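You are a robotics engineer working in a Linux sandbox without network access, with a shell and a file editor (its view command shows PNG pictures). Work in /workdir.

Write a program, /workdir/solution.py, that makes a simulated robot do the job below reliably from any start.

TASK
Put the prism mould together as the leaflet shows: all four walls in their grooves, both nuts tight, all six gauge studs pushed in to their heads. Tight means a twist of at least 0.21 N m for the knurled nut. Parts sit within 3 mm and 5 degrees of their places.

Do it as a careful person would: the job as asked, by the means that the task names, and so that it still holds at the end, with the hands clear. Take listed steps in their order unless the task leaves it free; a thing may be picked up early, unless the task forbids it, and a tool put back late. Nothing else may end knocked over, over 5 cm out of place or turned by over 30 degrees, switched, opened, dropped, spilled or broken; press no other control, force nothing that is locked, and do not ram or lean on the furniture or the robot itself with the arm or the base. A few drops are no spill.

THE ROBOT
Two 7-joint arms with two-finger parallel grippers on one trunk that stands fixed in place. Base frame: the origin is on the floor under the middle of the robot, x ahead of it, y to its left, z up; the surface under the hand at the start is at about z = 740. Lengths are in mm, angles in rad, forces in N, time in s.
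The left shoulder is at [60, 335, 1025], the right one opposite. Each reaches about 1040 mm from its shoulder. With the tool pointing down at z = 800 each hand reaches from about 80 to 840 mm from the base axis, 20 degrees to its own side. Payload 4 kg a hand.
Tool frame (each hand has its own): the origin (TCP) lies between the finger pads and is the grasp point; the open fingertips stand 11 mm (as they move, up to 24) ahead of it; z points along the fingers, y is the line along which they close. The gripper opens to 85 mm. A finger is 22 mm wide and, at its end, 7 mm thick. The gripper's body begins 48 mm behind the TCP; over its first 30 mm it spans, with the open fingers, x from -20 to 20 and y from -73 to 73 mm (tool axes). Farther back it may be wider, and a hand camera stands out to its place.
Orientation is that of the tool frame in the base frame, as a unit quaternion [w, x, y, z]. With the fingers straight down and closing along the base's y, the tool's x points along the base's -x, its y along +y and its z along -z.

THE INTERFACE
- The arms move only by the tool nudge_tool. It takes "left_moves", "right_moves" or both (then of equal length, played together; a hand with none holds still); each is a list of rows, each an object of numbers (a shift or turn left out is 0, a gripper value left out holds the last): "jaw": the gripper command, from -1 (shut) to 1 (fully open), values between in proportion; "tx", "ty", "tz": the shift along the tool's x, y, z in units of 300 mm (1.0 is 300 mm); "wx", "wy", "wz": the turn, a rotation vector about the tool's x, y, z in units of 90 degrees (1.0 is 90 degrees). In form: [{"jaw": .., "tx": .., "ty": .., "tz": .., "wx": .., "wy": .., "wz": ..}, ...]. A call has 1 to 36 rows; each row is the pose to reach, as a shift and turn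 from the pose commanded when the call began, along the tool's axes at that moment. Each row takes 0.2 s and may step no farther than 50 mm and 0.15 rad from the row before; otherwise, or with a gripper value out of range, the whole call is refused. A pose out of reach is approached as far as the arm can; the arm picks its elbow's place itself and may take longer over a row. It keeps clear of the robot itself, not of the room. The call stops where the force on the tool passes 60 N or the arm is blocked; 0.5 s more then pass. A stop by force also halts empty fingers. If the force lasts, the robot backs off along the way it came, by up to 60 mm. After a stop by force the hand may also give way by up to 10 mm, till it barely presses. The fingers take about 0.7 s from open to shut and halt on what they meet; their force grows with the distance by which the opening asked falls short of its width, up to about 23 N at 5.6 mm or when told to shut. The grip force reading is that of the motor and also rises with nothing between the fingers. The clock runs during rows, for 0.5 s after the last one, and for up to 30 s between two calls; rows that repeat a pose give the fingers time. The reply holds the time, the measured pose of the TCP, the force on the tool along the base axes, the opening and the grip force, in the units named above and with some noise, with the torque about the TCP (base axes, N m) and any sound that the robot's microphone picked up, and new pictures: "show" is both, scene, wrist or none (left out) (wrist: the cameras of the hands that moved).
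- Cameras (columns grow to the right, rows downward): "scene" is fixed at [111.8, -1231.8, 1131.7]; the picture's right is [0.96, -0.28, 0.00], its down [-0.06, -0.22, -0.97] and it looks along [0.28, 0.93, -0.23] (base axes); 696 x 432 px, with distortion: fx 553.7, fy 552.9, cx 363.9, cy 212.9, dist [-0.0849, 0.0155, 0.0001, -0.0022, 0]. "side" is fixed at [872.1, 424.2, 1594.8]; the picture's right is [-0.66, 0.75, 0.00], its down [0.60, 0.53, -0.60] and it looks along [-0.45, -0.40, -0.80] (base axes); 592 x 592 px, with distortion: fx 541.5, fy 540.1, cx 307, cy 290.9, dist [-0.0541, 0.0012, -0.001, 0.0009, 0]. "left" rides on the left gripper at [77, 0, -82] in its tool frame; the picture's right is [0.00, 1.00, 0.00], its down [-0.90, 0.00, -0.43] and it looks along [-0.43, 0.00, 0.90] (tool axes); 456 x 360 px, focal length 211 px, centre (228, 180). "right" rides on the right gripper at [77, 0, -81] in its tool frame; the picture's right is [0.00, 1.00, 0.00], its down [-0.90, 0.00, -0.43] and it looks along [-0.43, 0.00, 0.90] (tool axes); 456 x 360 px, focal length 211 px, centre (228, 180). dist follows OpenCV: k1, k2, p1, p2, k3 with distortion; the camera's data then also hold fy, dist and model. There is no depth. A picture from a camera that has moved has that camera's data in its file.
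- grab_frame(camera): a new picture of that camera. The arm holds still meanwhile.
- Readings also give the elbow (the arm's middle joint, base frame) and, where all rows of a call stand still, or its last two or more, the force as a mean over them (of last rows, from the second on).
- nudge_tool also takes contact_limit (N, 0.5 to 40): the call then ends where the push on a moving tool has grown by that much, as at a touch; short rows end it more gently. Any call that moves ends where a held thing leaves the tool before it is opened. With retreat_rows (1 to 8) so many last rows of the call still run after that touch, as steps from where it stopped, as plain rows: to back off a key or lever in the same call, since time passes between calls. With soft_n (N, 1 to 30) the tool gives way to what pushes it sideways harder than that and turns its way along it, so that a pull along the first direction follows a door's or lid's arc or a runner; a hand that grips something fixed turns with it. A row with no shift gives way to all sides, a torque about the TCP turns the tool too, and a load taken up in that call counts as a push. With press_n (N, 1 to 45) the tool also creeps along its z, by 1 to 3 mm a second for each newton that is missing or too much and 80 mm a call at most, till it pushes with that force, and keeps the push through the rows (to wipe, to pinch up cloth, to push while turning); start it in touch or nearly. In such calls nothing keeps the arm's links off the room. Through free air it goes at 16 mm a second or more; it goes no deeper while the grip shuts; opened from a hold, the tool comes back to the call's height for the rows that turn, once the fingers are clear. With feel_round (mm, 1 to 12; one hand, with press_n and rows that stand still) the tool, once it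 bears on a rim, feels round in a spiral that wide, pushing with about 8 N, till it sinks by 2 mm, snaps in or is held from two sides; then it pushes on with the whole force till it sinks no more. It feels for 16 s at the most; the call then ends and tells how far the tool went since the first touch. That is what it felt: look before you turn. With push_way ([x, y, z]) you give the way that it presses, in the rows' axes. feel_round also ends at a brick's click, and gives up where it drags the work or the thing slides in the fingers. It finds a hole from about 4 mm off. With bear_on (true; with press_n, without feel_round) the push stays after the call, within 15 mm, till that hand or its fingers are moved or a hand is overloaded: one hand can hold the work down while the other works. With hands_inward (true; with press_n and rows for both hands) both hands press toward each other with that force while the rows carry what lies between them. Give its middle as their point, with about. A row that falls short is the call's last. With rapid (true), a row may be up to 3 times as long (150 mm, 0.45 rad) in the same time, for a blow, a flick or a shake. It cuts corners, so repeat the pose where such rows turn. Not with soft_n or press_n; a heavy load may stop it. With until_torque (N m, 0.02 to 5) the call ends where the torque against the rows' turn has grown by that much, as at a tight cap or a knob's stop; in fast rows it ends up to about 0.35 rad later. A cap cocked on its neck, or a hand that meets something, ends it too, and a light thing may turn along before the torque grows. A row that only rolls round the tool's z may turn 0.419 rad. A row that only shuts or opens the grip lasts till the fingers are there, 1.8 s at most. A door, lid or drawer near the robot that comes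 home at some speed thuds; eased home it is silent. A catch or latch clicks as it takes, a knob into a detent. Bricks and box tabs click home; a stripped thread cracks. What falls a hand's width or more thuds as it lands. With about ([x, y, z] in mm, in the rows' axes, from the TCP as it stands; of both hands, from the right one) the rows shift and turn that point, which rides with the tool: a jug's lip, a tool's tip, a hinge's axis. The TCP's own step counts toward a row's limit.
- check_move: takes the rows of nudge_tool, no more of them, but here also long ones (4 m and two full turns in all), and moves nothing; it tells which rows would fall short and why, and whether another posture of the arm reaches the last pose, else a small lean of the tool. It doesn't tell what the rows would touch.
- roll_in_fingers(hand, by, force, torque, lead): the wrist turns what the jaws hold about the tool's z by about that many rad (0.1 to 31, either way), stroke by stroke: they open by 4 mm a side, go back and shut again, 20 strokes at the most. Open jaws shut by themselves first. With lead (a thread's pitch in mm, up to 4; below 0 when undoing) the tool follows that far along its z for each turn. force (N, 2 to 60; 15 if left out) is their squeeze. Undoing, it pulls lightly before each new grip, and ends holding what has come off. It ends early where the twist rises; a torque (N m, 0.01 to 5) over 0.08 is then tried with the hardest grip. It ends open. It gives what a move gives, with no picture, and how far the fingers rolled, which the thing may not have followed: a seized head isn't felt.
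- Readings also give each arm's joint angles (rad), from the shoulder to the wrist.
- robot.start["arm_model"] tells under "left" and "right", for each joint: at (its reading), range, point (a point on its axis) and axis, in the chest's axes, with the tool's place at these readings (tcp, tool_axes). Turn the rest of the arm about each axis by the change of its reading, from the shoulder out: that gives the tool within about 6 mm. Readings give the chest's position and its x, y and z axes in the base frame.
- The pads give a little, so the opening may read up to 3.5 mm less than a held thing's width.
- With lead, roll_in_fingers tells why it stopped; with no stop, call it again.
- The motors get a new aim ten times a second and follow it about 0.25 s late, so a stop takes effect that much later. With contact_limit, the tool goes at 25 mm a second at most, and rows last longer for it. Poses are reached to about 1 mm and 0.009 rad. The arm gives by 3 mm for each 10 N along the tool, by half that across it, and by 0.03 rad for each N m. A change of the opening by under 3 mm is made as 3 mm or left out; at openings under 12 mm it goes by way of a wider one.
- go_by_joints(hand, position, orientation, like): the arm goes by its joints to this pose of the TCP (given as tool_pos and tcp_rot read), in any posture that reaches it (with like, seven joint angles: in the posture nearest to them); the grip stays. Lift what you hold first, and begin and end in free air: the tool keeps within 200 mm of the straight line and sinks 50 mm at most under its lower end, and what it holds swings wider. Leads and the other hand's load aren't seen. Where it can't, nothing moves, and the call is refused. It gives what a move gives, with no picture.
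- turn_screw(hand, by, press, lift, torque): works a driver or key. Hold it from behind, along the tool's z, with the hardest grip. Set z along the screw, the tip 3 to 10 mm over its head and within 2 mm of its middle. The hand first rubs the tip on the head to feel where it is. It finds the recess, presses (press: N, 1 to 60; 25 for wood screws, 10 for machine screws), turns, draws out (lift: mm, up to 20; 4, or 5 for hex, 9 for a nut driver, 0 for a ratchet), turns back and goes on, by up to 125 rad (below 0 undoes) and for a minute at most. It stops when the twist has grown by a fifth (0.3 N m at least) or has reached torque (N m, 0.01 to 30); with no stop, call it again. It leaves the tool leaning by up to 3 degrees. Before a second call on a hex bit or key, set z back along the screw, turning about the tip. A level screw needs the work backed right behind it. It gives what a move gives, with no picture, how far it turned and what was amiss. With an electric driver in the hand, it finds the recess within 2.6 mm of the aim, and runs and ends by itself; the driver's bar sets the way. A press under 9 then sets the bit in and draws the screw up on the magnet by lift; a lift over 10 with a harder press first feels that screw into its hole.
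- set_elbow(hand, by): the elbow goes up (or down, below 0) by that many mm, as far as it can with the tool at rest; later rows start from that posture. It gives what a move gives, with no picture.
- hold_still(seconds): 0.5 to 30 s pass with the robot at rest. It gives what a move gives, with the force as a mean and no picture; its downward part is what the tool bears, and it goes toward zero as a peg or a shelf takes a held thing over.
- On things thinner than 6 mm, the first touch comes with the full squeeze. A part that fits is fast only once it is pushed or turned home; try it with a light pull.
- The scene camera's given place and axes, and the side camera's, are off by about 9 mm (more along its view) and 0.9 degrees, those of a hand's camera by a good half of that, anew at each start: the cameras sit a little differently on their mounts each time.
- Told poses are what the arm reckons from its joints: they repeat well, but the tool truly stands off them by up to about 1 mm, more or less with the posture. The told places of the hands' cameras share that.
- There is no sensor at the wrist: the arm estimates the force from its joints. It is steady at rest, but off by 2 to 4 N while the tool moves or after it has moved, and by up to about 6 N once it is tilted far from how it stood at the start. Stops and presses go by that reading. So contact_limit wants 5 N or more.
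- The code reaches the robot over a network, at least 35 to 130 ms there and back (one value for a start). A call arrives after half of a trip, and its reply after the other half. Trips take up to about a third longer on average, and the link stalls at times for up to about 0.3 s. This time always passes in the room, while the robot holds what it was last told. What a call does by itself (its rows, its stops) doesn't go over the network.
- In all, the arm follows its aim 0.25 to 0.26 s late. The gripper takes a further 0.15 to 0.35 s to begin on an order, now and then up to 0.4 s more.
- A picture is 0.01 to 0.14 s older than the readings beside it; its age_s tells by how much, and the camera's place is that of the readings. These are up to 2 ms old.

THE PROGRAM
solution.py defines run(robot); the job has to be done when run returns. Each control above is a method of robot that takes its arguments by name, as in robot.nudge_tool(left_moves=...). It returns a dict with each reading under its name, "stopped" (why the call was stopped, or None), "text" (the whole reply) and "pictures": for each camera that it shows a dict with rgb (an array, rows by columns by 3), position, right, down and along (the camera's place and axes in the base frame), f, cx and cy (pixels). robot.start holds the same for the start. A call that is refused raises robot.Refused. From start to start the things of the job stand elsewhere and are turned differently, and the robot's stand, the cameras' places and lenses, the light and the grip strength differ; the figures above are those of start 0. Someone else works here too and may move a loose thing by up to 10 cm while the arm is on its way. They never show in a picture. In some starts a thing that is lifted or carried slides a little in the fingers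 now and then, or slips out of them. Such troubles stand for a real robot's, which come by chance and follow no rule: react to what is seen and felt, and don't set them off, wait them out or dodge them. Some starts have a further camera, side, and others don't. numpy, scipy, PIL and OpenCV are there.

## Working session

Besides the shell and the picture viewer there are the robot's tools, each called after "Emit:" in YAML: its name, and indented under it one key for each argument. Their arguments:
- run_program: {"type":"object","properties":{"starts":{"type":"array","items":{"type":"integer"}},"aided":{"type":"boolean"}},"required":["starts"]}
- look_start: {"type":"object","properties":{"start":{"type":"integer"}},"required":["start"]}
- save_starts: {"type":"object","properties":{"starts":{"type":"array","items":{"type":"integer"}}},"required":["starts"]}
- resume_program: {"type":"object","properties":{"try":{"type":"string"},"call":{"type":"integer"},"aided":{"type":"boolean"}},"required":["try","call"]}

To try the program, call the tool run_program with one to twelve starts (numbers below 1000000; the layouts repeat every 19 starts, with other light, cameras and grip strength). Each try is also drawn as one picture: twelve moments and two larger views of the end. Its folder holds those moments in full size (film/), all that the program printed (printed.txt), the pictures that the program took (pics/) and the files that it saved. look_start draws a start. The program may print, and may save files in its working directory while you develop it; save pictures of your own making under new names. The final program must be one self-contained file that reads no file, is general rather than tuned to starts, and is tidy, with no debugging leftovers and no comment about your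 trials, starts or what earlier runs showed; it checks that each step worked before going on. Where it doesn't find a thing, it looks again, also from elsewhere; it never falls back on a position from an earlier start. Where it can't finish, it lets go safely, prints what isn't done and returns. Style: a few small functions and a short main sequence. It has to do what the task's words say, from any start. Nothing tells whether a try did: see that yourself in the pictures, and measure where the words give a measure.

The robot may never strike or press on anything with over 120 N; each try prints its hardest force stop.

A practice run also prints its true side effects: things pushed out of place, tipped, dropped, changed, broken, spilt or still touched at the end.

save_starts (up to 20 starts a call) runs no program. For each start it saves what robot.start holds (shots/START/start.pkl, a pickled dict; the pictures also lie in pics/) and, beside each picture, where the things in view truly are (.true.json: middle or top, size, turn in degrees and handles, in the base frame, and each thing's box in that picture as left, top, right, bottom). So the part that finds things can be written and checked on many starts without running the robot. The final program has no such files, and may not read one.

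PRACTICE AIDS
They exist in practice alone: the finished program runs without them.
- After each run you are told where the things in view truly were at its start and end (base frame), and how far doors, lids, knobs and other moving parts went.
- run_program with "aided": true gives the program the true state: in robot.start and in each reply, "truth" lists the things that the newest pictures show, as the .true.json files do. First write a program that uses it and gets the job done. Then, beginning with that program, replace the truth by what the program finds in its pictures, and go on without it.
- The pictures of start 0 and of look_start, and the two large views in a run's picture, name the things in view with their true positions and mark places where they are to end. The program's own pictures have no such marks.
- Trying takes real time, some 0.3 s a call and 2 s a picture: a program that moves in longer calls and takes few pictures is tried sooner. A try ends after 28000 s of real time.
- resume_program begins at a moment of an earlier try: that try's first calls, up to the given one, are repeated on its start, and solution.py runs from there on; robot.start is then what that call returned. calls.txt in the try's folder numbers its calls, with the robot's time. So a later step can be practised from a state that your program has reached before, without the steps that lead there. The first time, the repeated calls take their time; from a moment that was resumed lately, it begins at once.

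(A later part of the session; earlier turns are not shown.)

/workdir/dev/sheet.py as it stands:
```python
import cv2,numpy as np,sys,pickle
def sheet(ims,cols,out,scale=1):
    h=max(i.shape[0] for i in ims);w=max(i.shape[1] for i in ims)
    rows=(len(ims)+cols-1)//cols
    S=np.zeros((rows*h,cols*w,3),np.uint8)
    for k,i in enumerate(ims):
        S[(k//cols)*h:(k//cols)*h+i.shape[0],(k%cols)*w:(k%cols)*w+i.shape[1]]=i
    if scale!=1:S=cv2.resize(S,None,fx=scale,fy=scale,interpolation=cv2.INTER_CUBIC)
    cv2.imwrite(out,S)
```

```bash
cd /workdir && cat src/e_bench.py src/f_handle.py
```

```text
# ---------------------------------------------------------------- knowing the table

RESTS = {BASE: [shift(z=TABLE + BASE_THICKNESS)], LEAFLET: [shift(z=TABLE + 132.7) @ turn("x", 59.3)],
         PLATE: [shift(z=TABLE + 20)], WALL: [shift(z=TABLE + 20), shift(z=TABLE + 26)],
         NUT: [shift(z=TABLE + 9.7)], STUD: [shift(z=TABLE + 7)]}
COUNTS = {LEAFLET: 1, PLATE: 2, WALL: 4, NUT: 2, STUD: 6}
MOUNT_PLAY = spread((5, 5, 5), (0.6, 0.6, 0.6))
OVER_ALL = TABLE + 82


class Bench:
    """The two hands and what is known of the things on the table."""

    def __init__(self, robot):
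        self.robot = robot
        self.hands = [Hand(robot, "right"), Hand(robot, "left")]
        self.things, self.overviews = [], []

    @property
    def base(self):
        return self.things[0]

    @property
    def mould(self):
        return [thing for thing in self.things if thing.placed]

    def loose(self, shape):
        return [thing for thing in self.things if thing.shape is shape and not thing.placed]

    def other(self, hand):
        return self.hands[hand is self.hands[0]]

    def bare(self, points):
        """Whether the pictures show empty table at all of these points."""
        votes = np.zeros(len(points))
        for view in self.overviews:
            where = view.index(view.project(points))
            votes += view.free[where] * np.where(view.colours["table"][where], 1, -0.5)
        return (votes > 0).all()

    def clearance(self, points, but=None):
        """The least distance from the points to the table top or to a thing."""
        least = points[:, 2].min() - TABLE
        for thing in self.things:
            near = norm(points - thing.at, axis=1) < norm(thing.shape.boxes, axis=2).max() + 30
            if thing is not but and near.any():
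                least = min(least, thing.distance(points[near]).min())
        return least


def carried_points(hand):
    """Points of the hand and of what it holds, in the tool's frame."""
    points = hand_points(round(hand.opening) if hand.held else FULL_OPENING)
    if hand.held:
        points = np.vstack([points, apply(inv(hand.grip), hand.held.shape.samples[:, :3])])
    return points


def raised(hand, pose, floor=OVER_ALL):
    """The pose, lifted till the hand and its load are above the floor."""
    return hand.within_reach(shift(z=max(0, floor - apply(pose, carried_points(hand))[:, 2].min())) @ pose)


def travel(bench, hand, target, opening=None):
    """Bring the tool to a pose over the top of everything, going round the leaflet if need be."""
    def drawn_back(pose):
        return shift(x=min(0, 520 - pose[0, 3])) @ pose

    points = carried_points(hand)
    if not hand.move(raised(hand, hand.aim), 20):
        raise Trouble("the hand is held back")
    for floor, detour in ((OVER_ALL, False), (OVER_ALL, True), (OVER_ALL + 100, True), (OVER_ALL + 200, True)):
        start, end = raised(hand, hand.aim, floor), raised(hand, target, floor)
        path = hand.sweep([start, drawn_back(start), drawn_back(end), end] if detour else [end])
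        if min(bench.clearance(apply(pose, points), hand.held) for pose in path) > 7:
            break
    else:
        raise Trouble("there is no free way for the hand")
    if not hand.follow(path + between(end, target, 25, ease=True), opening):
        raise Trouble("the arm did not get where it was sent")


def take_over(bench, hand):
    """Get the other hand out of the way."""
    other = bench.other(hand)
    parking = tool_pose((380, other.sign * 520, 1060), other.sign * 80)
    if apart(other.pose, parking)[0] > 20:
        travel(bench, other, parking, FULL_OPENING)


def view_of(bench, hand, point, distance, yaw):
    """A picture of a point from about the given distance and side."""
    outward = np.cross((0, 0, -1), unit(np.r_[(point - hand.shoulder)[:2], 0]))
    options = []
    for swing, lean in itertools.product((0, 20, -20, 40, -40, 70, -70), (0, 10, 20, 30, 40)):
        pose = tool_pose((0, 0, 0), yaw + swing, outward * lean * DEG)
        pose[:3, 3] = point - apply(pose @ CAMERA_MOUNT, unit(np.array([0, -0.33, 1])) * distance)
        if bench.clearance(apply(pose, carried_points(hand))) > 25:
            options.append((hand.strain(pose) + abs(swing) / 20 + lean / 10, len(options), pose))
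    if not options or min(options)[0] == np.inf:
        return []
    travel(bench, hand, min(options)[2], None if hand.held else FULL_OPENING)
    return [hand.look()]


def side_views(bench, hand, offsets):
    """Pictures from where the hand is and from either side of that."""
    middle, views = hand.aim, []
    sideways = unit(middle[:3, 1] * (1, 1, 0))
    for offset in offsets:
        pose = hand.within_reach(shift(*sideways * offset) @ middle)
        if offset == 0 or bench.clearance(apply(pose, carried_points(hand)), hand.held) > 5:
            hand.move(pose, 20)
            views.append(hand.look())
    return views


def overview(bench, hand, swing=0):
    """Pictures of the hand's half of the table."""
    take_over(bench, hand)
    stations = ((460, 430, 90), (720, 420, 40), (720, 130, 0), (430, 170, 90))
    return [view for x, y, yaw in stations
            for view in view_of(bench, hand, np.array([x, hand.sign * y, TABLE]), 385, hand.sign * (yaw + swing))]


def find_base(views):
    """The base, seen by a camera that is not yet calibrated."""
    hand, trials = views[0].hand, []
    guesses = [thing for view in views for thing in find(BASE, RESTS[BASE], [view], 1, least=0.3)]
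    for guess, quarter in itertools.product(sorted(guesses, key=lambda t: -t.score)[:4], (0, 90)):
        pose = guess.pose @ turn("z", quarter)
        share = fit([Thing(BASE, pose)], views, spread((10, 10, 0.3), (0, 0, 3)),
                    reaches=(10, 7, 5, 3, 2, 1.3), mount_sigma=MOUNT_PLAY)
        trials.append((share, len(trials), pose))
        hand.mount = CAMERA_MOUNT
    if not trials:
        raise Trouble("the base is not in sight")
    return Thing(BASE, max(trials)[2])


def calibrate(bench, hand):
    """Find how the camera sits on the hand by looking at the base from all sides."""
    views = [hand.first_view] + overview(bench, hand)
    base = find_base(views)
    for yaw in (20, 110, 200, 280):
        views += view_of(bench, hand, base.at, 290, hand.sign * yaw)
    share = fit([base], views, spread((10, 10, 0.3), (0, 0, 3)),
                reaches=(20, 14, 10, 7, 5, 3, 2, 1.3, 1.3), mount_sigma=MOUNT_PLAY)
    print("calibrate", hand.side, share, base.at)
    if share < 0.8:
        raise Trouble("the pictures of the base do not agree")
    hand.calibrated = base.placed = True
    bench.things[:1] = [base]
    return views


def take_stock(bench, views, shapes):
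    """Find the things of these shapes that are not on the mould yet."""
    bench.overviews = views
    bench.things = [thing for thing in bench.things if thing.placed or thing.shape not in shapes]
    for shape in shapes:
        missing = COUNTS[shape] - sum(thing.shape is shape for thing in bench.things)
        bench.things += find(shape, RESTS[shape], views, missing, bench.things, 0.55)
        print("stock", shape.name, [(t.at.round(), round(t.score, 2)) for t in bench.loose(shape)])


def see_mould(bench, views, reaches=(7, 3, 2, 1.3)):
    """Measure where the mould stands, and tell how well the pictures agree with that."""
    base, parts = bench.base, bench.mould
    before, local = base.pose, [inv(base.pose) @ part.pose for part in parts]
    level = shift(z=RESTS[BASE][0][2, 3] - base.at[2]) @ upright(base.pose)
    group = [Thing(part.shape, level @ pose) for part, pose in zip(parts, local) if part.shape in (BASE, PLATE)]
    others = [thing for thing in bench.things if not thing.placed or thing.shape not in (BASE, PLATE)]
    share = fit(group, views, spread((3, 3, 0.7), (0.15, 0.15, 1)), others=others, reaches=reaches)
    for part, pose in zip(parts, local):
        part.pose = group[0].pose @ pose
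    print("mould", share, fmt(inv(before) @ base.pose), base.at)
    return share


def survey(bench):
    take_stock(bench, [view for hand in bench.hands for view in calibrate(bench, hand)], COUNTS)


def look_round(bench, swing):
    """Find the mould and the loose parts anew."""
    views = [view for hand in bench.hands for view in overview(bench, hand, swing)]
    see_mould(bench, views)
    take_stock(bench, views, (PLATE, WALL, NUT, STUD))
# ---------------------------------------------------------------- choosing grips

WIDTHS = {PLATE: 16, WALL: 10, NUT: 27.6, STUD: 15}
GAP = 14


def fingertips_at(x, z, pitch, opening):
    """The tool's pose with its fingertips at a point, leaning about the line along which they close."""
    return shift(x, 0, z) @ turn("y", pitch) @ DOWN @ shift(z=-fingertip(opening))


def grips(shape):
    """Ways to hold a part, as (cost, the tool's pose in the part's frame)."""
    ways = []
    for pitch in (0, 7, -7, 14, -14, 21, -21, 28, -28):
        corner = 11 * np.sin(abs(pitch) * DEG)
        if shape is NUT:
            ways.append((abs(pitch), fingertips_at(0, max(-6, corner - 7.5), pitch, WIDTHS[NUT])))
        elif shape is STUD:
            grip = fingertips_at(-3.5 - max(pitch, 0) * 0.42, corner - 4.7, pitch, WIDTHS[STUD])
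            ways += [(abs(pitch) / 7, grip @ turn("z", yaw)) for yaw in (0, 180)]
        else:
            for yaw, slide in itertools.product((0, 180) if shape is PLATE else (0,), (0, -12, 12)):
                grip = fingertips_at(slide + 8 * (shape is WALL) - 1.2 * corner * np.sign(pitch), 6, pitch, WIDTHS[shape])
                ways.append((abs(pitch) / 7 + abs(slide) / 4, turn("z", yaw) @ grip))
    return ways


def twins(shape, pose):
    """The poses that are as good as this one, each with a cost."""
    if shape is STUD:
        return [(abs(roll) / 15, pose @ turn("x", roll)) for roll in range(-30, 31, 10)]
    yaws = {PLATE: (0,), WALL: (0, 180), NUT: range(0, 360, 15)}[shape]
    return [(0, pose @ turn("z", yaw)) for yaw in yaws]


def approaches(shape, grip):
    """The tool's poses at a part that end in this grip, once the fingers have turned the part square."""
    pad = {PLATE: 13, WALL: 13, STUD: 0, NUT: 0}[shape]
    rolls = {NUT: (0,), STUD: (0, 4, -4, 8, -8)}.get(shape, (0, 6, -6, 12, -12))
    return [(abs(roll) / 2 + price, twin @ shift(z=pad + abs(roll) / 4) @ turn("x", roll) @ shift(z=-pad) @ grip)
            for roll in rolls for price, twin in twins(shape, np.eye(4))[3 if shape is STUD else 0:4 if shape is STUD else None]]


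def effort(bench, hand, part, tool, rise):
    """What it costs to have the opened hand at a part; infinite if it cannot be there."""
    strain = max(hand.strain(tool), hand.strain(shift(z=rise) @ tool))
    if strain == np.inf:
        return strain
    points = apply(tool, hand_points(WIDTHS[part.shape] + GAP))
    room = bench.clearance(points[points[:, 2] > TABLE + 8], part)
    return strain + max(0, 6 - room) * (part.shape is not STUD or room < 2) if room > 1 else np.inf


def cheapest(options):
    return min(options, key=lambda option: option[0], default=(np.inf,))


def deliveries(bench, part, pose, rise):
    """The ways to leave a part at a pose, as (cost, hand, grip, goal); a camera over the mould is liked best."""
    options = []
    for hand, (cost, grip) in itertools.product(bench.hands, grips(part.shape)):
        price, goal = cheapest((price + effort(bench, hand, part, goal @ grip, rise)
                                + norm((goal @ grip @ CAMERA_MOUNT)[:2, 3] - bench.base.at[:2]) / 100, goal)
                               for price, goal in twins(part.shape, pose))
        if price < np.inf:
            options.append((cost + price, hand, grip, goal))
    return sorted(options, key=lambda option: option[0])


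def best_move(bench, part, start, ways):
    """The cheapest of these deliveries for a part lying at a pose, as (cost, part, hand, approach, goal)."""
    best = (np.inf,)
    for cost, hand, grip, goal in ways:
        for price, approach in approaches(part.shape, grip):
            if cost + price < best[0]:
                best = cheapest([best, (cost + price + effort(bench, hand, part, start @ approach, 12),
                                        part, hand, approach, goal)])
    return best


def free_spots(bench, part, near=(430, 0)):
    """Poses in which the part could lie on bare table, the nearest to a point first."""
    half = part.shape.boxes[0, 1, :2] + (20, 35)
    patch = np.array([(x, y, 0) for x in np.linspace(-half[0], half[0], 9) for y in np.linspace(-half[1], half[1], 5)])
    spots = itertools.product(range(380, 730, 35), range(-490, 500, 35))
    for x, y in sorted(spots, key=lambda spot: norm(np.subtract(spot, near))):
        for yaw in (0, 90, 180, 270):
            pose = shift(x, y) @ turn("z", yaw)
            points = apply(shift(z=TABLE) @ pose, patch)
            if bench.clearance(points + (0, 0, 12), part) > 11 and bench.bare(points):
                yield pose @ RESTS[part.shape][0]


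def plan(bench, place):
    """The next move toward filling a place: straight there, or to a spot from where it can go there."""
    parts = bench.loose(place.shape)
    if not parts:
        raise Trouble(f"no loose {place.shape.name} is in sight")
    ways = deliveries(bench, parts[0], bench.base.pose @ place.seat, 0 if place.shape is STUD else place.mouths[0] - 4)
    if place.shape is NUT:
        ways = [way for way in ways if way[2][2, 2] < -0.999]
    direct = cheapest(best_move(bench, part, part.pose, ways) for part in parts)
    relay = (np.inf,)
    for part in parts[:3]:
        for spot in itertools.islice(free_spots(bench, part), 24 if ways and direct[0] > ways[0][0] + 6 else 0):
            onward = best_move(bench, part, spot, ways)[0] + 4
            if onward + 1 < min(direct[0], relay[0] - 2):
                cost, *move = best_move(bench, part, part.pose, deliveries(bench, part, spot, 20))
                relay = cheapest([relay, (cost + onward, *move)])
    best = cheapest([direct, relay])
    print("plan", place.shape.name, direct[0], relay[0])
    if best[0] == np.inf:
        raise Trouble(f"no hand can take a {place.shape.name} to its place")
    return best is direct, best[1:]


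# ---------------------------------------------------------------- holding

def look_closely(bench, hand, part):
    """Measure a loose part from just above it."""
    view, others = hand.look(), [thing for thing in bench.things if thing is not part]
    rests = RESTS[part.shape]
    found = cheapest((norm(thing.at - part.at), thing) for thing in find(part.shape, rests, [view], 2, others, 0.5))
    if found[0] > 9:
        raise Trouble(f"the {part.shape.name} is no longer where it was")
    before = part.pose
    part.pose = found[1].pose
    if part.shape is NUT or part.shape is WALL:
        part.pose = cheapest((apart(before, twin)[1], twin) for _, twin in twins(part.shape, part.pose))[1]
    print("close look", found[1].score, fmt(inv(before) @ part.pose))
    if apart(before, part.pose)[1] > 15:
        raise Trouble(f"the {part.shape.name} has been turned")


def squared(pose):
    """A part's pose in the tool's frame after the fingers have pressed it square and central."""
    x, y = unit(pose[:3, 0] * (1, 0, 1)), np.array([0, np.sign(pose[1, 1]), 0])
    return frame(np.c_[x, y, np.cross(x, y)], pose[:3, 3] * (1, 0, 1))


def pick(bench, hand, part, approach):
    take_over(bench, hand)
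    travel(bench, hand, hand.within_reach(shift(z=76) @ part.pose @ approach), FULL_OPENING)
    look_closely(bench, hand, part)
    width, target = WIDTHS[part.shape], part.pose @ approach
    hand.move(hand.within_reach(target @ shift(z=-36)), 15, opening=width + GAP)
    hand.set_opening(width + GAP)
    if not hand.move(target, 5, contact_limit=10):
        raise Trouble("the fingers met something")
    hand.set_opening(0)
    print("gripped", hand.opening, hand.read("gripper_force"), fmt(inv(target) @ hand.pose))
    if not width - 3 < hand.opening < width + 3:
        raise Trouble(f"the fingers missed the {part.shape.name}")
    hand.held, hand.grip = part, inv(squared(inv(hand.pose) @ part.pose))
    see_held(bench, hand, [hand.look()], spread((2, 0.8, 0.1), (0.1, 0.05, 0.4)))
    hand.move(hand.within_reach(shift(z=25) @ hand.pose), 6)


SLIDE = spread((1.5, 0.2, 1.5), (0.1, 1.5, 0.15))


def see_held(bench, hand, views, sigma=SLIDE):
    """Measure how the part sits in the fingers; tells how far it has moved in them."""
    part, view = hand.held, views[-1]
    if hand.opening < WIDTHS[part.shape] - 4:
        hand.held = None
        raise Trouble(f"the {part.shape.name} slipped out")
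    before = part.pose = view.tool @ inv(hand.grip)
    about = frame(part.pose[:3, :3], apply(view.tool, (0, 0, 16)))
    share = fit([part], [view], sigma, about=about, others=bench.mould, reaches=(6, 3, 2, 1.3))
    print("held", share, fmt(inv(before) @ part.pose), hand.opening, hand.force)
    moved = apart(before, part.pose)
    if part.shape is not STUD or sigma is not SLIDE:
        hand.grip = inv(part.pose) @ view.tool
    for view in views:
        view.cover(Thing(part.shape, view.tool @ inv(hand.grip)))
    part.pose = view.tool @ inv(hand.grip)
    return moved


def let_go(hand):
    """Open the fingers and draw them away."""
    part, hand.held = hand.held, None
    if part:
        part.pose = hand.pose @ inv(hand.grip)
    hand.set_opening(WIDTHS[part.shape] + GAP if part else hand.opening + 8)
    hand.move(hand.within_reach(hand.aim @ shift(z=-24)), 8)


def set_down(bench, hand, spot):
    travel(bench, hand, hand.within_reach(shift(z=50) @ spot @ hand.grip))
    see_held(bench, hand, [hand.look()])
    if hand.move(hand.within_reach(shift(z=6) @ spot @ hand.grip), 5, contact_limit=8):
        hand.move(shift(z=-1.5) @ spot @ hand.grip, 1.5, contact_limit=6)
    part = hand.held
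    let_go(hand)
    part.pose = spot
```

```bash
cd /workdir && cat src/g_assemble.py dev/log.py dev/res.py dev/t_all.py dev/m.py dev/rd.py; cat dev/resume.txt
```

```text
# ---------------------------------------------------------------- assembling

PLATE_PLAY = np.array([-0.35, -0.15, 0])
PUSH = {PLATE: 12, WALL: 18, NUT: 7, STUD: 18}
SEAT_PLAY = {PLATE: spread((0.4, 0.4, 2), (0.2, 1, 0.2)), WALL: spread((0.5, 0.4, 2), (0.3, 1, 0.2)),
             NUT: spread((0.5, 0.5, 2), (1, 1, 0)), STUD: spread((2, 0.4, 0.4), (20, 1, 1))}


class Place:
    """Where a part belongs on the base, the way out of there, and how far out it meets each hole.

    On its way in the part is borne aside in the direction `aside`, by amounts given for distances.
    """

    def __init__(self, bench, shape, seat, out, mouths, aside=(0, 0, 0), amounts=((0, 0),)):
        self.bench, self.shape, self.mouths = bench, shape, mouths
        self.seat = self.local = seat
        self.out, self.aside, self.amounts = np.array(out, float), np.array(aside, float), np.array(amounts).T
        self.part = None

    @property
    def pose(self):
        return self.bench.base.pose @ self.local

    def short_by(self, distance, offset=(0, 0, 0)):
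        way = self.out * distance + self.aside * np.interp(distance, *self.amounts) + offset
        return self.bench.base.pose @ shift(*way) @ self.local

    def gaps(self, part):
        """How far each end of the part still stands out."""
        ends = [(x, 0, 0) for x in part.shape.boxes[0, :, 0] * (0.9 if part.shape in (PLATE, WALL) else 0)]
        return (apply(inv(self.bench.base.pose) @ part.pose, ends) - apply(self.local, ends)) @ self.out


def leaflet_places(bench):
    """The places in the leaflet's order. A nut overhangs the outer groove beside it, so the plates are
    borne away from their nuts as far as their pins allow, and the outer walls are led round the nuts."""
    sides, up = (np.eye(4), turn("z", 180)), (0, 0, 1)
    plates = [side @ shift(0, -88, 20) @ shift(*PLATE_PLAY) for side in sides]
    return ([Place(bench, PLATE, plate, up, (55, 20), plate[:3, :3] @ unit(PLATE_PLAY), ((8, 2.2), (13, 0)))
             for plate in plates]
            + [Place(bench, NUT, side @ shift(92, -88, 49.7), up, (15,)) for side in sides]
            + [Place(bench, WALL, shift(x, 0, 20) @ turn("z", 90), up, (40,), (-int(x / 75), 0, 0), ((42, 0.4), (44, 2)))
               for x in GROOVES]
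            + [Place(bench, STUD, plate @ shift(x, -18, 0) @ turn("z", 90), -plate[:3, 1], (25,))
               for plate in plates for x in GAUGE_HOLES])


def observe(hand, place, views, new=None):
    """Look at the held part and the mould together; tells how far the part still has to go."""
    new = new or [hand.look()]
    see_held(place.bench, hand, new)
    views[:] = views[:3] + new
    if see_mould(place.bench, views) < 0.5:
        raise Trouble("the mould is no longer where it was")
    print("   off", fmt(inv(place.pose) @ hand.held.pose), "gap", place.gaps(hand.held))
    return place.gaps(hand.held).max()


def feed(hand, place, start, end, limit, sway=0.0):
    """Bring the part along its way; with a sway it circles a little, so that it finds its hole."""
    across = np.array([1.0, 0, 0])
    distances = np.linspace(start, end, 30 if sway else 2 + int(abs(end - start) / 2))
    path = []
    for k, distance in enumerate(distances):
        radius = sway * (0.35 + 0.65 * abs(np.sin(0.37 * k))) * (2 < k < 29)
        offset = radius * (np.cos(k) * across + np.sin(k) * np.cross(place.out, across))
        path.append(hand.within_reach(place.short_by(distance, offset) @ hand.grip))
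    return hand.follow(between(hand.aim, path[0], 4, 0.03) + path[1:], contact_limit=limit)


def insert(bench, hand, place):
    """Take the held part into its place as far as it slides."""
    shape, views, clear = place.shape, [], max(place.mouths[0] + 6, 58 * (place.shape is WALL))
    travel(bench, hand, raised(hand, place.short_by(clear + 3) @ hand.grip))
    observe(hand, place, views, side_views(bench, hand, (32, -32, 0)))
    hand.move(hand.within_reach(place.short_by(clear) @ hand.grip), 5, contact_limit=10)
    gap = observe(hand, place, views)
    for mouth in place.mouths:
        for sway in (0.9 * (shape in (PLATE, NUT)), 1.5, 2.2, 3.0, None):
            if sway is None:
                feed(hand, place, gap, clear, 25)
                raise Trouble(f"the {shape.name} does not find its way in")
            print("attempt", mouth, sway)
            feed(hand, place, gap, mouth + 2.5, 10)
            feed(hand, place, mouth + 2.5, mouth - 6, 12, sway)
            gap = observe(hand, place, views)
            if gap < mouth - 3.8:
                break
    feed(hand, place, gap, -3, PUSH[shape])
    observe(hand, place, views)


def tighten(hand):
    """Run the held nut down and twist it tight."""
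    for force, torque, by in [(15, 0.23, 31.0)] * 6:
        hand.reply = hand.robot.roll_in_fingers(hand=hand.side, by=by, force=force, torque=torque, lead=1.0)
        if "twist" in (hand.reply["stopped"] or ""):
            break
    else:
        raise Trouble("the nut does not come tight")
    hand.reply = hand.robot.roll_in_fingers(hand=hand.side, by=2.0, force=30, torque=0.3, lead=1.0)
    hand.aim = hand.pose


def see_seated(place, part, views):
    """How far the part stands out of its place in these pictures; infinite if it is not there."""
    share = fit([part], views, SEAT_PLAY[part.shape], about=part.pose, others=place.bench.things, reaches=(6, 3, 2, 1.3))
    print("seated", share, fmt(inv(place.pose) @ part.pose), place.gaps(part))
    return place.gaps(part).max() if share > 0.35 else np.inf


def check(bench, hand, place, part):
    hand.move(raised(hand, hand.aim), 15, opening=FULL_OPENING)
    views = side_views(bench, hand, (45, -45, 0))
    part.pose = place.short_by(max(0, place.gaps(part).mean()))
    see_mould(bench, views)
    return see_seated(place, part, views)


def press(bench, hand, place, part):
    """Push the end that stands out with the shut fingertips."""
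    if part.shape is STUD:
        touch = shift(-21 - 20 * max(0, -hand.grip[0, 2]), 0, -3)
    else:
        touch = shift((-58, 58)[place.gaps(part).argmax()], 0, 20)
    tool = touch @ frame(hand.grip[:3, :3]) @ shift(z=-fingertip(0))
    hand.set_opening(0)
    hand.move(raised(hand, place.short_by(place.gaps(part).max() + 6) @ tool), 15)
    if hand.move(hand.within_reach(place.short_by(place.gaps(part).max() + 6) @ tool), 5, contact_limit=10):
        hand.move(place.short_by(-8) @ tool, 1.5, contact_limit=30)
        part.pose = place.short_by(0)
    hand.move(hand.within_reach(shift(*bench.base.pose[:3, :3] @ place.out * 6) @ hand.aim), 5)
    hand.move(raised(hand, hand.aim), 15)


def fill(bench, place):
    """Fetch a part, put it in its place and see that it sits."""
    while True:
        direct, (part, hand, approach, goal) = plan(bench, place)
        print("==", part.shape.name, hand.side, direct, part.at, split_turn(part.pose @ approach)[1] / DEG)
        pick(bench, hand, part, approach)
        if direct:
            break
        set_down(bench, hand, goal)
    place.local = inv(bench.base.pose) @ goal
    insert(bench, hand, place)
    if place.shape is NUT:
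        tighten(hand)
    let_go(hand)
    for _ in range(3):
        if check(bench, hand, place, part) < 1.6 or place.shape is NUT:
            break
        press(bench, hand, place, part)
    part.pose, part.placed, place.part = place.pose, True, part


def recover(bench, attempt):
    """Put down what is held and look at everything again."""
    for hand in bench.hands:
        if hand.held:
            spots = free_spots(bench, hand.held, hand.pose[:2, 3])
            set_down(bench, hand, next(spot for spot in spots if effort(bench, hand, hand.held, spot @ hand.grip, 20) < 5))
        elif hand.pose[2, 3] < OVER_ALL + 20:
            let_go(hand)
    look_round(bench, (0, 25, -25)[attempt % 3])
import pickle,traceback
np.set_printoptions(precision=2,suppress=True,linewidth=200)
_log=open("dbg.txt","w")
_state=dict(n=0,t=0,calls=0)
def print(*a): _log.write("%4d %6.1f "%(_state['calls'],_state['t'])+" ".join(("%.2f"%x if isinstance(x,float) else str(x)) for x in a)+"\n");_log.flush()
_views=open('views.pkl','wb')
_view=Hand.view
def _logged_view(self):
    pickle.dump(dict(side=self.side,mount=self.mount,cal=self.calibrated,held=self.held and self.held.shape.name,grip=self.grip,
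      things=[(t.shape.name,t.pose,t.placed) for t in _state['bench'].things] if 'bench' in _state else [],
      reply={k:v for k,v in self.reply.items() if k not in('pictures','arm_model','truth')},picture=self.reply['pictures'][self.side]),_views);_views.flush()
    print('  view',_state['n'],self.side);_state['n']+=1
    return _view(self)
Hand.view=_logged_view
_binit=Bench.__init__
class _Spy:
    def __init__(s,robot): s._r=robot;s.start=robot.start;s.Refused=robot.Refused
    def __getattr__(s,name):
        f=getattr(s._r,name)
        def g(**k):
            r=f(**k);_state['calls']+=1;_state['t']=r.get('time',0)
            extra=[l for l in r['text'].split('\n') if l and not l.startswith(('left_','right_','chest','time','Pictures','truth','left joints','right joints'))]
            if r.get('stopped') or name!='nudge_tool' or any(x in k for x in('contact_limit','press_n','soft_n')) or any('ound' in l for l in extra):
                side=k.get('hand') or ('left' if 'left_moves' in k else 'right')
                print('  >',name,{a:b for a,b in k.items() if 'moves' not in a},np.array(r[side+'_tool_pos']),'F',np.array(r[side+'_ft_force']),'M',np.array(r[side+'_moment']),r[side+'_grip_width'],' / '.join(extra)[:110])
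            return r
        return g
def _init(self,robot):
    pickle.dump({k:v for k,v in robot.start.items() if k not in('pictures','truth')},open('start.pkl','wb'))
    _binit(self,_Spy(robot));_state['bench']=self
Bench.__init__=_init
def dump_bench(bench,name):
    pickle.dump(dict(calls=_state['calls'],things=[(t.shape.name,t.pose,t.placed) for t in bench.things],hands={h.side:(h.mount,h.offsets,h.first_view.table_colours) for h in bench.hands}),open(name,'wb'))
def fmt(P):
    v=twist_of(P);return '['+' '.join('%.2f'%a for a in v[:3])+' | '+' '.join('%.2f'%a for a in v[3:]/DEG)+']'
import glob,os
def _entries(path):
    f=open(path,'rb');E=[]
    while True:
        try: E.append(pickle.load(f))
        except (EOFError,pickle.UnpicklingError): return E
def restore(robot):
    """Rebuild the bench from the logged run in which this moment occurs."""
    S={s.name:s for s in(BASE,PLATE,WALL,NUT,STUD,LEAFLET)};t=robot.start['time']
    for run in open('/workdir/dev/resume.txt').read().split():
        E=_entries(f'/workdir/runs/{run}/views.pkl')
        hit=[i for i,e in enumerate(E) if abs(e['reply']['time']-t)<.6 and all(norm(np.subtract(e['reply'][s+'_tool_pos'],robot.start[s+'_tool_pos']))<1.5 for s in('left','right'))]
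        if hit: break
    i=hit[-1];now=robot.start;real=robot
    class R: pass
    r=R();r.Refused=robot.Refused;r.start=pickle.load(open(f'/workdir/runs/{run}/start.pkl','rb'));r.start['pictures']={e['side']:e['picture'] for e in E[:2]}
    bench=Bench(r);spy=bench.robot;spy._r=real;H={h.side:h for h in bench.hands};_state['t']=t
    for e in E:
        if e['cal']: H[e['side']].mount=e['mount'];H[e['side']].calibrated=True
    views=[h.first_view for h in bench.hands]
    keep=[k for k in range(2,i+1) if k<18 or k>i-8]
    after=E[min(i+1,len(E)-1)]
    for n,p,pl in after['things']: th=Thing(S[n],p);th.placed=pl;bench.things.append(th)
    for k in keep:
        e=E[k];h=H[e['side']];h.reply=dict(e['reply'],pictures={e['side']:e['picture']});v=h.view()
        if k<18: views.append(v)
    bench.overviews=views
    for h in bench.hands: h.reply=now;h.aim=h.pose
    e=E[i]
    if e['held']:
        h=H[e['side']];h.grip=after['grip'] if after['held'] else e['grip'];P=h.pose@inv(h.grip)
        h.held=min(bench.loose(S[e['held']]),key=lambda th:norm(th.at-P[:3,3]))
    places=leaflet_places(bench)
    for pl in places:
        for th in bench.mould:
            if th.shape is pl.shape and norm(th.at-pl.pose[:3,3])<5: pl.part=th
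    print('restored',run,i,[bool(p.part) for p in places])
    return bench,places
def work(bench,places):
    troubles=0
    for place in places:
        while not place.part:
            try: fill(bench,place)
            except Trouble as e:
                print('TROUBLE',e);troubles+=1
                if troubles>4: raise
                recover(bench,troubles)
    for hand in bench.hands: take_over(bench,hand)
    print('ALL DONE')
def run(robot):
    try:
        if robot.start['time']>1: bench,places=restore(robot)
        else:
            bench=Bench(robot);survey(bench);places=leaflet_places(bench)
        work(bench,places)
    except Exception: print(traceback.format_exc())
from rd import *
# python3 m.py cols scale RUN:idx[d][@x0,y0,x1,y1] ...
cols=int(sys.argv[1]);sc=float(sys.argv[2]);ims=[];RR={}
for a in sys.argv[3:]:
    run,a=a.split(':');R=RR.setdefault(run,None) or Run(run);RR[run]=R
    a,*crop=a.split('@');crop=[int(c) for c in crop[0].split(',')] if crop else [0,0,456,360]
    if a.endswith('d'):
        i=int(a[:-1]);T=R.things(min(i+1,len(R.E)-1));v=R.view(i)
        if R.E[i]['held']:
            j=min(i+1,len(R.E)-1);g=R.E[j]['grip'] if R.E[j]['held'] else R.E[i]['grip'];P=v.tool@inv(g)
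            min([t for t in T if t.shape.name==R.E[i]['held'] and not t.placed],key=lambda t:norm(t.at-P[:3,3])).pose=P
        im=draw(v,[t for t in T if t.shape is not LEAFLET],4,T)[crop[1]*4:crop[3]*4,crop[0]*4:crop[2]*4]
        im=cv2.resize(im,None,fx=sc/4,fy=sc/4,interpolation=cv2.INTER_AREA)
    else: im=cv2.resize(R.E[int(a)]['picture']['rgb'][crop[1]:crop[3],crop[0]:crop[2],::-1].copy(),None,fx=sc,fy=sc,interpolation=cv2.INTER_CUBIC)
    cv2.putText(im,run[-7:]+':'+a,(5,15),0,.5,(0,0,255),1);ims.append(im)
sheet(ims,cols,'/workdir/view/a.png')
from off import *
SH={s.name:s for s in(BASE,PLATE,WALL,NUT,STUD,LEAFLET)}
def entries(run):
    f=open(f'/workdir/runs/{run}/views.pkl','rb');E=[]
    while True:
        try: E.append(pickle.load(f))
        except (EOFError,pickle.UnpicklingError): break
    return E
class Run:
    def __init__(s,run):
        s.E=entries(run);r=Rb();r.start=pickle.load(open(f'/workdir/runs/{run}/start.pkl','rb'));r.start['pictures']={e['side']:e['picture'] for e in s.E[:2]}
        s.H={k:Hand(r,k) for k in('left','right')}
        for e in s.E:
            if e['cal']: s.H[e['side']].mount=e['mount'];s.H[e['side']].calibrated=True
    def view(s,i):
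        e=s.E[i];h=s.H[e['side']];h.reply=dict(e['reply'],pictures={e['side']:e['picture']});return h.view()
    def things(s,i):
        out=[]
        for n,p,pl in s.E[i]['things']: t=Thing(SH[n],p);t.placed=pl;out.append(t)
        return out
    def raw(s,i):
        im=s.E[i]['picture']['rgb'][...,::-1].copy();cv2.putText(im,str(i),(5,15),0,.5,(0,0,255),1);return im
if __name__=='__main__':
    R=Run(sys.argv[1]);cols=int(sys.argv[2]);sc=float(sys.argv[3]);ims=[]
    for a in sys.argv[4:]:
        if a.endswith('d'):
            i=int(a[:-1]);T=R.things(min(i+1,len(R.E)-1));v=R.view(i)
            if R.E[i]['held']:
                j=min(i+1,len(R.E)-1);g=R.E[j]['grip'] if R.E[j]['held'] else R.E[i]['grip'];P=v.tool@inv(g)
                min([t for t in T if t.shape.name==R.E[i]['held'] and not t.placed],key=lambda t:norm(t.at-P[:3,3])).pose=P
            ims.append(cv2.resize(draw(v,[t for t in T if t.shape is not LEAFLET],3,T),None,fx=sc/3,fy=sc/3,interpolation=cv2.INTER_AREA))
        else: ims.append(cv2.resize(R.raw(int(a)),None,fx=sc,fy=sc,interpolation=cv2.INTER_CUBIC))
    sheet(ims,cols,'/workdir/view/a.png')
008_start4 008_start3 008_start14
```

```bash
cd /workdir && cat dev/off.py dev/d1.py dev/pl.py dev/e2.py; ls runs; cat view/truth.txt | head -60
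```

```text
import sys,pickle,glob,time,numpy as np,cv2
sys.path[:0]=['/workdir/dev']
src=''.join(open(f).read() for f in sorted(glob.glob('/workdir/src/[a-z]_*.py')))
open('/workdir/dev/_lib.py','w').write(src)
from _lib import *
import _lib
from sheet import sheet
from truth import truth
np.set_printoptions(precision=2,suppress=True,linewidth=200)
class Rb: pass
def load(run):
    d=pickle.load(open(f'/workdir/runs/{run}/log.pkl','rb'));r=Rb();r.start=dict(d['start']);r.start['pictures']={e['side']:e['picture'] for e in d['log'][:2]}
    H={s:Hand(r,s) for s in('left','right')};V=[]
    for e in d['log']:
        h=H[e['side']];h.reply=dict(e['reply'],pictures={e['side']:e['picture']});V.append(h.view())
    return H,V,d
def true_things(s):
    out=[]
    for t in truth(s%19):
        c=np.array(t['centre']);n=t['name'];P=shift(*c)
        if n=='mould base': out.append(Thing(BASE,shift(c[0],c[1],754)@turn('z',t['yaw']+90)))
        if n=='end plate': out.append(Thing(PLATE,P@turn('z',t['yaw']+90)))
        if n=='mould wall': out.append(Thing(WALL,P@turn('z',t['yaw'])))
        if n=='gauge stud': out.append(Thing(STUD,P@turn('z',t['yaw'])@shift(-12.5)))
        if n=='knurled nut': out.append(Thing(NUT,shift(c[0],c[1],749.7)))
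    return out
SURVEYS=[0,2,3,4,5,7,8,12,14,16]
def draw(view,things,k=2,others=(),mask=True):
    im=view.rgb[...,::-1].copy()
    if mask: im[~view.free]=im[~view.free]*.7+(0,40,0)
    im=cv2.resize(im.clip(0,255).astype(np.uint8),None,fx=k,fy=k,interpolation=cv2.INTER_CUBIC)
    for t in things:
        off,cl,w,P,n,o=measure_edges([t],view,others,1.3)
        for q,ww,l,c in zip(view.project(P),w,off,cl):
            if ww>0: cv2.circle(im,tuple(int(a) for a in ((q+.5)*k-.5)*16),8*k,(0,255,0) if ((abs(l)<.6)&(c>.2)).any() else (0,0,255),-1,cv2.LINE_AA,4)
    return im
def deg(v): return np.r_[v[:3],v[3:]/DEG]
def loadcal(s):
    M=pickle.load(open('/workdir/dev/mounts.pkl','rb'))
    H,V,d=load(f'004_start{s}')
    for k in H: H[k].mount=M[s,k];H[k].calibrated=True
    for v,e in zip(V,d['log']): v.free=v.beside_hand(e['reply'][e['side']+'_grip_width'])
    return H,V,true_things(s)
def match(t,T):
    c=[u for u in T if u.shape is t.shape];u=min(c,key=lambda u:norm(u.at-t.at))
    e=deg(twist_of(inv(u.pose)@t.pose))
    if t.shape in(WALL,BASE) and abs(e[5])>90: e=deg(twist_of(inv(u.pose)@t.pose@turn('z',180)))
    if t.shape is NUT: e[5]=0
    return e
from off import *
REST={LEAFLET:[shift(z=872.7)@turn('x',59.3)],PLATE:[shift(z=760)],WALL:[shift(z=760),shift(z=766)],STUD:[shift(z=747)],NUT:[shift(z=749.7)]}
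for s in [int(a) for a in sys.argv[1:]] or SURVEYS:
    H,V,T=loadcal(s);oth=[t for t in T if t.shape is BASE]
    line=''
    for sh,n in((LEAFLET,1),(PLATE,2),(WALL,4),(NUT,2),(STUD,6)):
        t0=time.time();F=find(sh,REST[sh],V,n+1,oth,least=.2);oth=oth+F[:n]
        txt=[]
        for t in F:
            if sh is LEAFLET: txt.append('%.2f'%t.score);continue
            e=match(t,T)
            if sh is STUD and abs(e[5])>90: e[0]-=25;e[5]=e[5]%360-180
            good=norm(e[:3])<3.5 and abs(e[5])<6
            txt.append('%.2f%s'%(t.score,'' if good else str(e[[0,1,2,5]].round().astype(int)).replace('  ',' ') if norm(e[:3])<30 else 'X'))
        line+=' | '+sh.name[-4:]+' '+' '.join(txt)
    print(s,line,flush=True)
from off import *
import _lib
_lib.print=lambda *a:None
for s in [int(a) for a in sys.argv[1:]] or SURVEYS:
    H,V,T=loadcal(s);b=Bench.__new__(Bench);b.hands=[H['right'],H['left']];b.overviews=V
    b.things=sorted(T,key=lambda t:t.shape is not BASE);b.base.placed=True
    b.things+=find(LEAFLET,RESTS[LEAFLET],V,1);line=''
    t0=time.time()
    for pl in leaflet_places(b):
        line+=' '+pl.shape.name.split()[-1][0].upper()+':'
        try:
            for k in range(3):
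                direct,(part,hand,ap,goal)=plan(b,pl);grip=inv(squared(inv(ap))) if part.shape is not NUT else fingertips_at(0,-6,0,27.6)
                roll=abs(np.arcsin((part.pose@ap)[2,1])/DEG);part.pose=goal
                if part.shape is WALL and ap[0,0]>0: grip=turn('z',180)@grip
                line+=hand.side[0]+('~%d'%round(roll) if roll>1 else '')+(',%d'%round(norm(split_turn(goal@grip)[1])/DEG)+'/%d'%hand.posture(goal@grip)[0] if direct else '>')
                if direct: part.placed=True;break
        except Trouble as e: line+='FAIL'
    print(s,'%.0fs'%(time.time()-t0),b.things[-1].at[:2].round(),line,flush=True)
from off import *
H,V,T=loadcal(0)
for s in range(19):
    T=true_things(s);B=T[0];L=[t for t in truth(s) if 'leaf' in t['name']]
    def span(p,z): return min(norm(np.r_[p[:2],z+309.5]-h.shoulder) for h in H.values())
    far=[(t.shape.name[-4:],t.at[:2].astype(int).tolist(),int(span(t.at,t.at[2]+20))) for t in T[1:] if span(t.at,t.at[2]+20)>700]
    nuts=[int(span(apply(B.pose,(k*92,-k*88,0)),830)) for k in(1,-1)]
    studs=[int(span(apply(B.pose,(x,k*140,0)),794)) for k in(1,-1) for x in(-50,0,50)]
    print(s,B.at[:2],int(split_turn(B.pose@DOWN)[0]),'nuts',nuts,'studs',max(studs),far,[(l['centre'][:2],l['yaw']) for l in L], 'nearest',int(min(t.at[0] for t in T)),'y',int(min(t.at[1] for t in T)),int(max(t.at[1] for t in T)))
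002_start0
003_start1
004_start0
004_start12
004_start14
004_start16
004_start2
004_start3
004_start4
004_start5
004_start7
004_start8
005_start0
005_start13
005_start4
006_start4
007_start4
008_start0
008_start14
008_start3
008_start4
009_start14
010_start14
011_start14
START 0 [436.4, 145.4, 1062.1] [482.0, -250.1, 1025.4] [-0.1, 0.0, 1024.9] {'scene': ((432, 696), 553.7), 'right': ((360, 456), 211.2), 'left': ((360, 456), 211.2), 'side': ((592, 592), 541.5)}
   end plate [16, 204, 40] [(470, 179, 760, -90), (552, -210, 760, 87)]
   gauge stud [14, 16, 45] [(365, -246, 747, -53), (380, -312, 747, -55), (449, -301, 747, -105), (483, -385, 747, -87), (529, -279, 747, -72), (648, -294, 747, -68)]
   knurled nut [28, 28, 15] [(396, -456, 747, -120), (612, -398, 747, -148)]
   mould base [210, 220, 69] [(492, -17, 774, -88)]
   mould wall [168, 10, 40] [(360, 302, 760, 78), (393, 131, 760, 178), (465, 327, 766, -92), (673, 160, 760, -119)]
   wooden holder [120, 200, 16] [(540, 325, 748, -92)]
START 1 [479.7, 254.8, 1080.5] [453.8, -71.5, 1058.0] [-0.1, 0.1, 1024.7] {'scene': ((432, 696), 553.7), 'right': ((360, 456), 211.2), 'left': ((360, 456), 211.2), 'side': ((592, 592), 526.5)}
   end plate [16, 204, 40] [(360, -88, 760, -11), (613, 325, 760, 86)]
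   gauge stud [14, 16, 45] [(391, -247, 747, -60), (447, -131, 747, -80), (493, -188, 747, -90), (499, -120, 747, -100), (597, -112, 747, -115), (655, -131, 747, -93)]
   knurled nut [28, 28, 15] [(619, -193, 747, -128), (622, -253, 747, 24)]
   mould base [210, 220, 69] [(565, 91, 774, -77)]
   mould wall [168, 10, 40] [(391, 524, 760, 95), (408, 288, 760, 91), (546, 470, 766, -77), (731, 186, 760, 90)]
   wooden holder [120, 200, 16] [(619, 487, 748, -77)]
START 2 [473.0, 267.9, 1070.2] [514.6, -174.5, 1043.6] [-0.2, -0.1, 1024.7] {'scene': ((432, 696), 553.7), 'right': ((360, 456), 211.2), 'left': ((360, 456), 211.2), 'side': ((592, 592), 765.2)}
   end plate [16, 204, 40] [(455, 207, 760, 6), (562, -67, 760, 111)]
   gauge stud [14, 16, 45] [(470, -181, 747, -100), (521, -198, 747, -97), (597, -279, 747, -98), (693, -217, 747, -53), (751, -264, 747, -59), (767, -68, 747, -65)]
   knurled nut [28, 28, 15] [(665, -341, 747, 157), (702, -289, 747, 96)]
   mould base [210, 220, 69] [(698, 124, 774, -172)]
   mould wall [168, 10, 40] [(571, 420, 766, -91), (601, 302, 760, -178), (671, 418, 766, -91), (811, 382, 760, -122)]
   wooden holder [120, 200, 16] [(646, 418, 748, -91)]
START 3 [540.1, 318.4, 996.9] [450.0, -94.3, 1037.0] [-0.1, -0.0, 1024.8] {'scene': ((432, 696), 505.6), 'right': ((360, 456), 211.2), 'left': ((360, 456), 211.2), 'side': ((592, 592), 765.2)}
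   end plate [16, 204, 40] [(502, 319, 760, 79), (672, -59, 760, -83)]
   gauge stud [14, 16, 45] [(390, -77, 747, -85), (481, -183, 747, -106), (507, -104, 747, -120), (539, -234, 747, -66), (641, -228, 747, -80), (641, -154, 747, -99)]
   knurled nut [28, 28, 15] [(443, -54, 747, 133), (643, -282, 747, 85)]
   mould base [210, 220, 69] [(543, 114, 774, 84)]
   mould wall [168, 10, 40] [(380, 96, 760, 89), (583, 504, 766, -67), (629, 524, 766, -67), (750, 343, 760, -105)]
   wooden holder [120, 200, 16] [(561, 494, 748, -67)]
START 4 [532.7, 106.6, 1000.9] [462.6, -286.0, 1045.0] [0.2, 0.0, 1024.9] {'scene': ((432, 696), 492.6), 'right': ((360, 456), 211.2), 'left': ((360, 456), 211.2), 'side': ((592, 592), 765.2)}
   end plate [16, 204, 40] [(554, -209, 760, -91), (634, 102, 760, -101)]
   gauge stud [14, 16, 45] [(373, -395, 747, -98), (415, -265, 747, -70), (465, -401, 747, -91), (491, -296, 747, -106), (563, -334, 747, -113), (620, -297, 747, -126)]
   knurled nut [28, 28, 15] [(362, -223, 747, -118), (520, -461, 747, -44)]
   mould base [210, 220, 69] [(534, -59, 774, 91)]
   mould wall [168, 10, 40] [(364, 114, 760, 103), (434, 275, 760, -88), (555, 335, 766, -87), (589, 180, 760, 168)]
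   wooden holder [120, 200, 16] [(580, 336, 748, -87)]
START 5 [477.5, 259.7, 1035.3] [438.2, -141.4, 1081.1] [0.1, -0.0, 1024.8] {'scene': ((432, 696), 458.3), 'right': ((360, 456), 211.2), 'left': ((360, 456), 211.2), 'side': ((592, 592), 571.6)}
   end plate [16, 204, 40] [(659, -97, 760, -98), (730, 228, 760, 109)]
   gauge stud [14, 16, 45] [(471, -297, 747, -86), (502, -185, 747, -120), (526, -92, 747, -90), (527, -276, 747, -111), (637, -205, 747, -55), (702, -195, 747, -77)]
   knurled nut [28, 28, 15] [(475, -120, 747, 90), (750, -190, 747, -113)]
   mould base [210, 220, 69] [(598, 56, 774, 87)]
   mould wall [168, 10, 40] [(461, 438, 760, -107), (541, 388, 766, -93), (640, 382, 766, -93), (831, 393, 760, -98)]
   wooden holder [120, 200, 16] [(615, 384, 748, -93)]
START 6 [498.4, 379.9, 1027.9] [450.0, -94.4, 1060.6] [-0.1, 0.1, 1024.8] {'scene': ((432, 696), 553.7), 'right': ((360, 456), 211.2), 'left': ((360, 456), 211.2), 'side': ((592, 592), 617.6)}
   end plate [16, 204, 40] [(431, 271, 760, -58), (460, -327, 760, 84)]
   gauge stud [14, 16, 45] [(372, -262, 747, -113), (377, -156, 747, -113), (442, -191, 747, -68), (448, -263, 747, -94), (585, -229, 747, -101), (591, -162, 747, -120)]
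   knurled nut [28, 28, 15] [(714, -44, 747, 52), (725, -106, 747, 40)]
   mould base [210, 220, 69] [(505, 27, 774, 114)]
   mould wall [168, 10, 40] [(393, 445, 766, -95), (443, 441, 766, -95), (542, 432, 766, -95), (620, 417, 760, 104)]
   wooden holder [120, 200, 16] [(467, 439, 748, -95)]
START 7 [491.6, 232.5, 1058.7] [510.3, -185.9, 1009.1] [0.1, -0.0, 1024.9] {'scene': ((432, 696), 532.0), 'right': ((360, 456), 211.2), 'left': ((360, 456), 211.2), 'side': ((592, 592), 505.0)}
   end plate [16, 204, 40] [(470, -44, 760, -168), (532, 166, 760, 87)]
   gauge stud [14, 16, 45] [(437, -284, 747, -116), (504, -286, 747, -126), (552, -399, 747, -113), (559, -268, 747, -75), (644, -371, 747, -73), (660, -206, 747, -54)]
   knurled nut [28, 28, 15] [(433, -227, 747, -103), (716, -350, 747, -4)]
   mould base [210, 220, 69] [(649, -2, 774, 9)]
   mould wall [168, 10, 40] [(421, 286, 766, -87), (471, 289, 766, -87), (521, 292, 766, -87), (773, 313, 760, -102)]
   wooden holder [120, 200, 16] [(496, 290, 748, -87)]
START 8 [513.2, 178.1, 1012.1] [493.4, -226.4, 1034.7] [-0.0, 0.0, 1024.7] {'scene': ((432, 696), 553.7), 'right': ((360, 456), 211.2), 'left': ((360, 456), 211.2), 'side': ((592, 592), 515.5)}
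   end plate [16, 204, 40] [(473, -215, 760, 8), (690, 160, 760, 79)]
   gauge stud [14, 16, 45] [(473, -374, 747, -109), (532, -216, 747, -73), (573, -265, 747, -91), (603, -403, 747, -82), (609, -294, 747, -89), (722, -259, 747, -67)]
   knurled nut [28, 28, 15] [(752, -196, 747, -155), (862, -438, 747, 20)]
```

```bash
cd /workdir && python3 dev/e2.py; (timeout 550 python3 dev/d1.py 0 2 3 4 5 > /tmp/d1a.txt &  timeout 550 python3 dev/d1.py 7 8 12 14 16 > /tmp/d1b.txt; wait); cat /tmp/d1a.txt /tmp/d1b.txt
```

```text
0 [492. -17.] 2 nuts [589, 445] studs 527 [] [] nearest 357 y -456 327
1 [565.  91.] 13 nuts [697, 449] studs 664 [] [] nearest 360 y -253 524
2 [698. 124.] -82 nuts [655, 729] studs 823 [('wall', [811, 382], 755), ('stud', [761, -56], 759)] [] nearest 455 y -341 420
3 [543. 114.] 174 nuts [435, 659] studs 608 [] [] nearest 380 y -282 524
4 [534. -59.] -179 nuts [502, 611] studs 585 [] [] nearest 362 y -461 335
5 [598.  56.] 177 nuts [501, 704] studs 638 [('wall', [831, 393], 776), ('nut', [750, -190], 709)] [] nearest 461 y -284 438
6 [505.  27.] -156 nuts [435, 660] studs 611 [('nut', [725, -106], 707), ('nut', [714, -44], 720)] [] nearest 376 y -327 445
7 [649.  -2.] 99 nuts [710, 578] studs 802 [('wall', [773, 313], 716)] [] nearest 421 y -387 313
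8 [640. -39.] 0 nuts [715, 577] studs 677 [('wall', [842, 330], 784), ('nut', [862, -438], 813), ('nut', [752, -196], 710)] [] nearest 468 y -438 330
9 [491. -19.] -4 nuts [576, 447] studs 542 [] [([798.0, -103.0], -89.0)] nearest 313 y -380 347
10 [419.  -1.] 3 nuts [534, 382] studs 469 [] [] nearest 312 y -478 331
11 [586.  86.] 0 nuts [713, 477] studs 648 [('nut', [748, 148], 715)] [] nearest 412 y -272 445
12 [612. 142.] -1 nuts [711, 487] studs 691 [('late', [712, -62], 712)] [] nearest 401 y -229 453
13 [569.  -7.] 107 nuts [621, 515] studs 738 [] [] nearest 352 y -476 316
14 [525.  36.] 0 nuts [637, 444] studs 572 [('late', [741, -12], 758)] [] nearest 401 y -338 369
15 [549. -84.] 0 nuts [616, 529] studs 612 [] [] nearest 357 y -451 302
16 [611.  23.] -175 nuts [521, 718] studs 659 [] [] nearest 352 y -404 360
17 [487. 127.] -167 nuts [367, 613] studs 612 [] [] nearest 367 y -245 528
18 [498. -27.] 67 nuts [647, 429] studs 665 [] [] nearest 358 y -389 347
0  | flet 0.80 0.53 | late 0.87 0.78 | wall 0.83 0.83 0.78 0.66 0.54X | nut 0.91 0.91 0.61X | stud 0.77 0.76 0.75 0.75 0.74 0.74 0.39X
2  | flet 0.82 0.46 | late 0.88 0.87 | wall 0.83 0.81 0.72 0.71 0.57X | nut 0.90 0.89 0.53X | stud 0.76 0.76 0.73 0.71 0.69 0.68
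3  | flet 0.85 0.54 | late 0.91 0.87 | wall 0.85 0.84 0.83 0.78 0.58X | nut 0.91 0.90 0.54X | stud 0.84 0.81 0.80 0.79 0.78 0.77 0.47X
4  | flet 0.76 0.48 | late 0.89 0.82 | wall 0.84 0.81 0.77 0.76 0.59X | nut 0.92 0.89 0.43X | stud 0.77 0.77 0.77 0.75 0.75 0.73
5  | flet 0.83 0.41 | late 0.90 0.88 | wall 0.87 0.83 0.80 0.71 0.57X | nut 0.93 0.92 0.49X | stud 0.80 0.79 0.78 0.77 0.77 0.74 0.51X
7  | flet 0.83 0.54 | late 0.81 0.79 | wall 0.84 0.81 0.79 0.79 | nut 0.91 0.91 0.49X | stud 0.85 0.83 0.83 0.82 0.81 0.80
8  | flet 0.81 0.51 | late 0.85 0.77 | wall 0.80 0.78 0.75 0.72[-1 2 -5 0] 0.53X | nut 0.93 0.83 0.49X | stud 0.80 0.79 0.79 0.79 0.78 0.77
12  | flet 0.88 0.61 | late 0.88 0.87 | wall 0.87 0.85 0.84 0.84 | nut 0.93 0.90 0.50X | stud 0.80 0.79 0.77 0.77 0.75 0.73 0.49X
14  | flet 0.84 0.64 | late 0.86 0.70 | wall 0.77 0.76 0.76 0.71 0.57X | nut 0.78 0.78 0.49X | stud 0.78 0.77 0.75 0.75 0.74 0.73 0.55X
16  | flet 0.83 0.48 | late 0.85 0.83 | wall 0.85 0.78 0.75 0.74 0.57X | nut 0.88 0.87 0.49X | stud 0.81 0.81 0.79 0.77 0.75 0.73 0.50X
```

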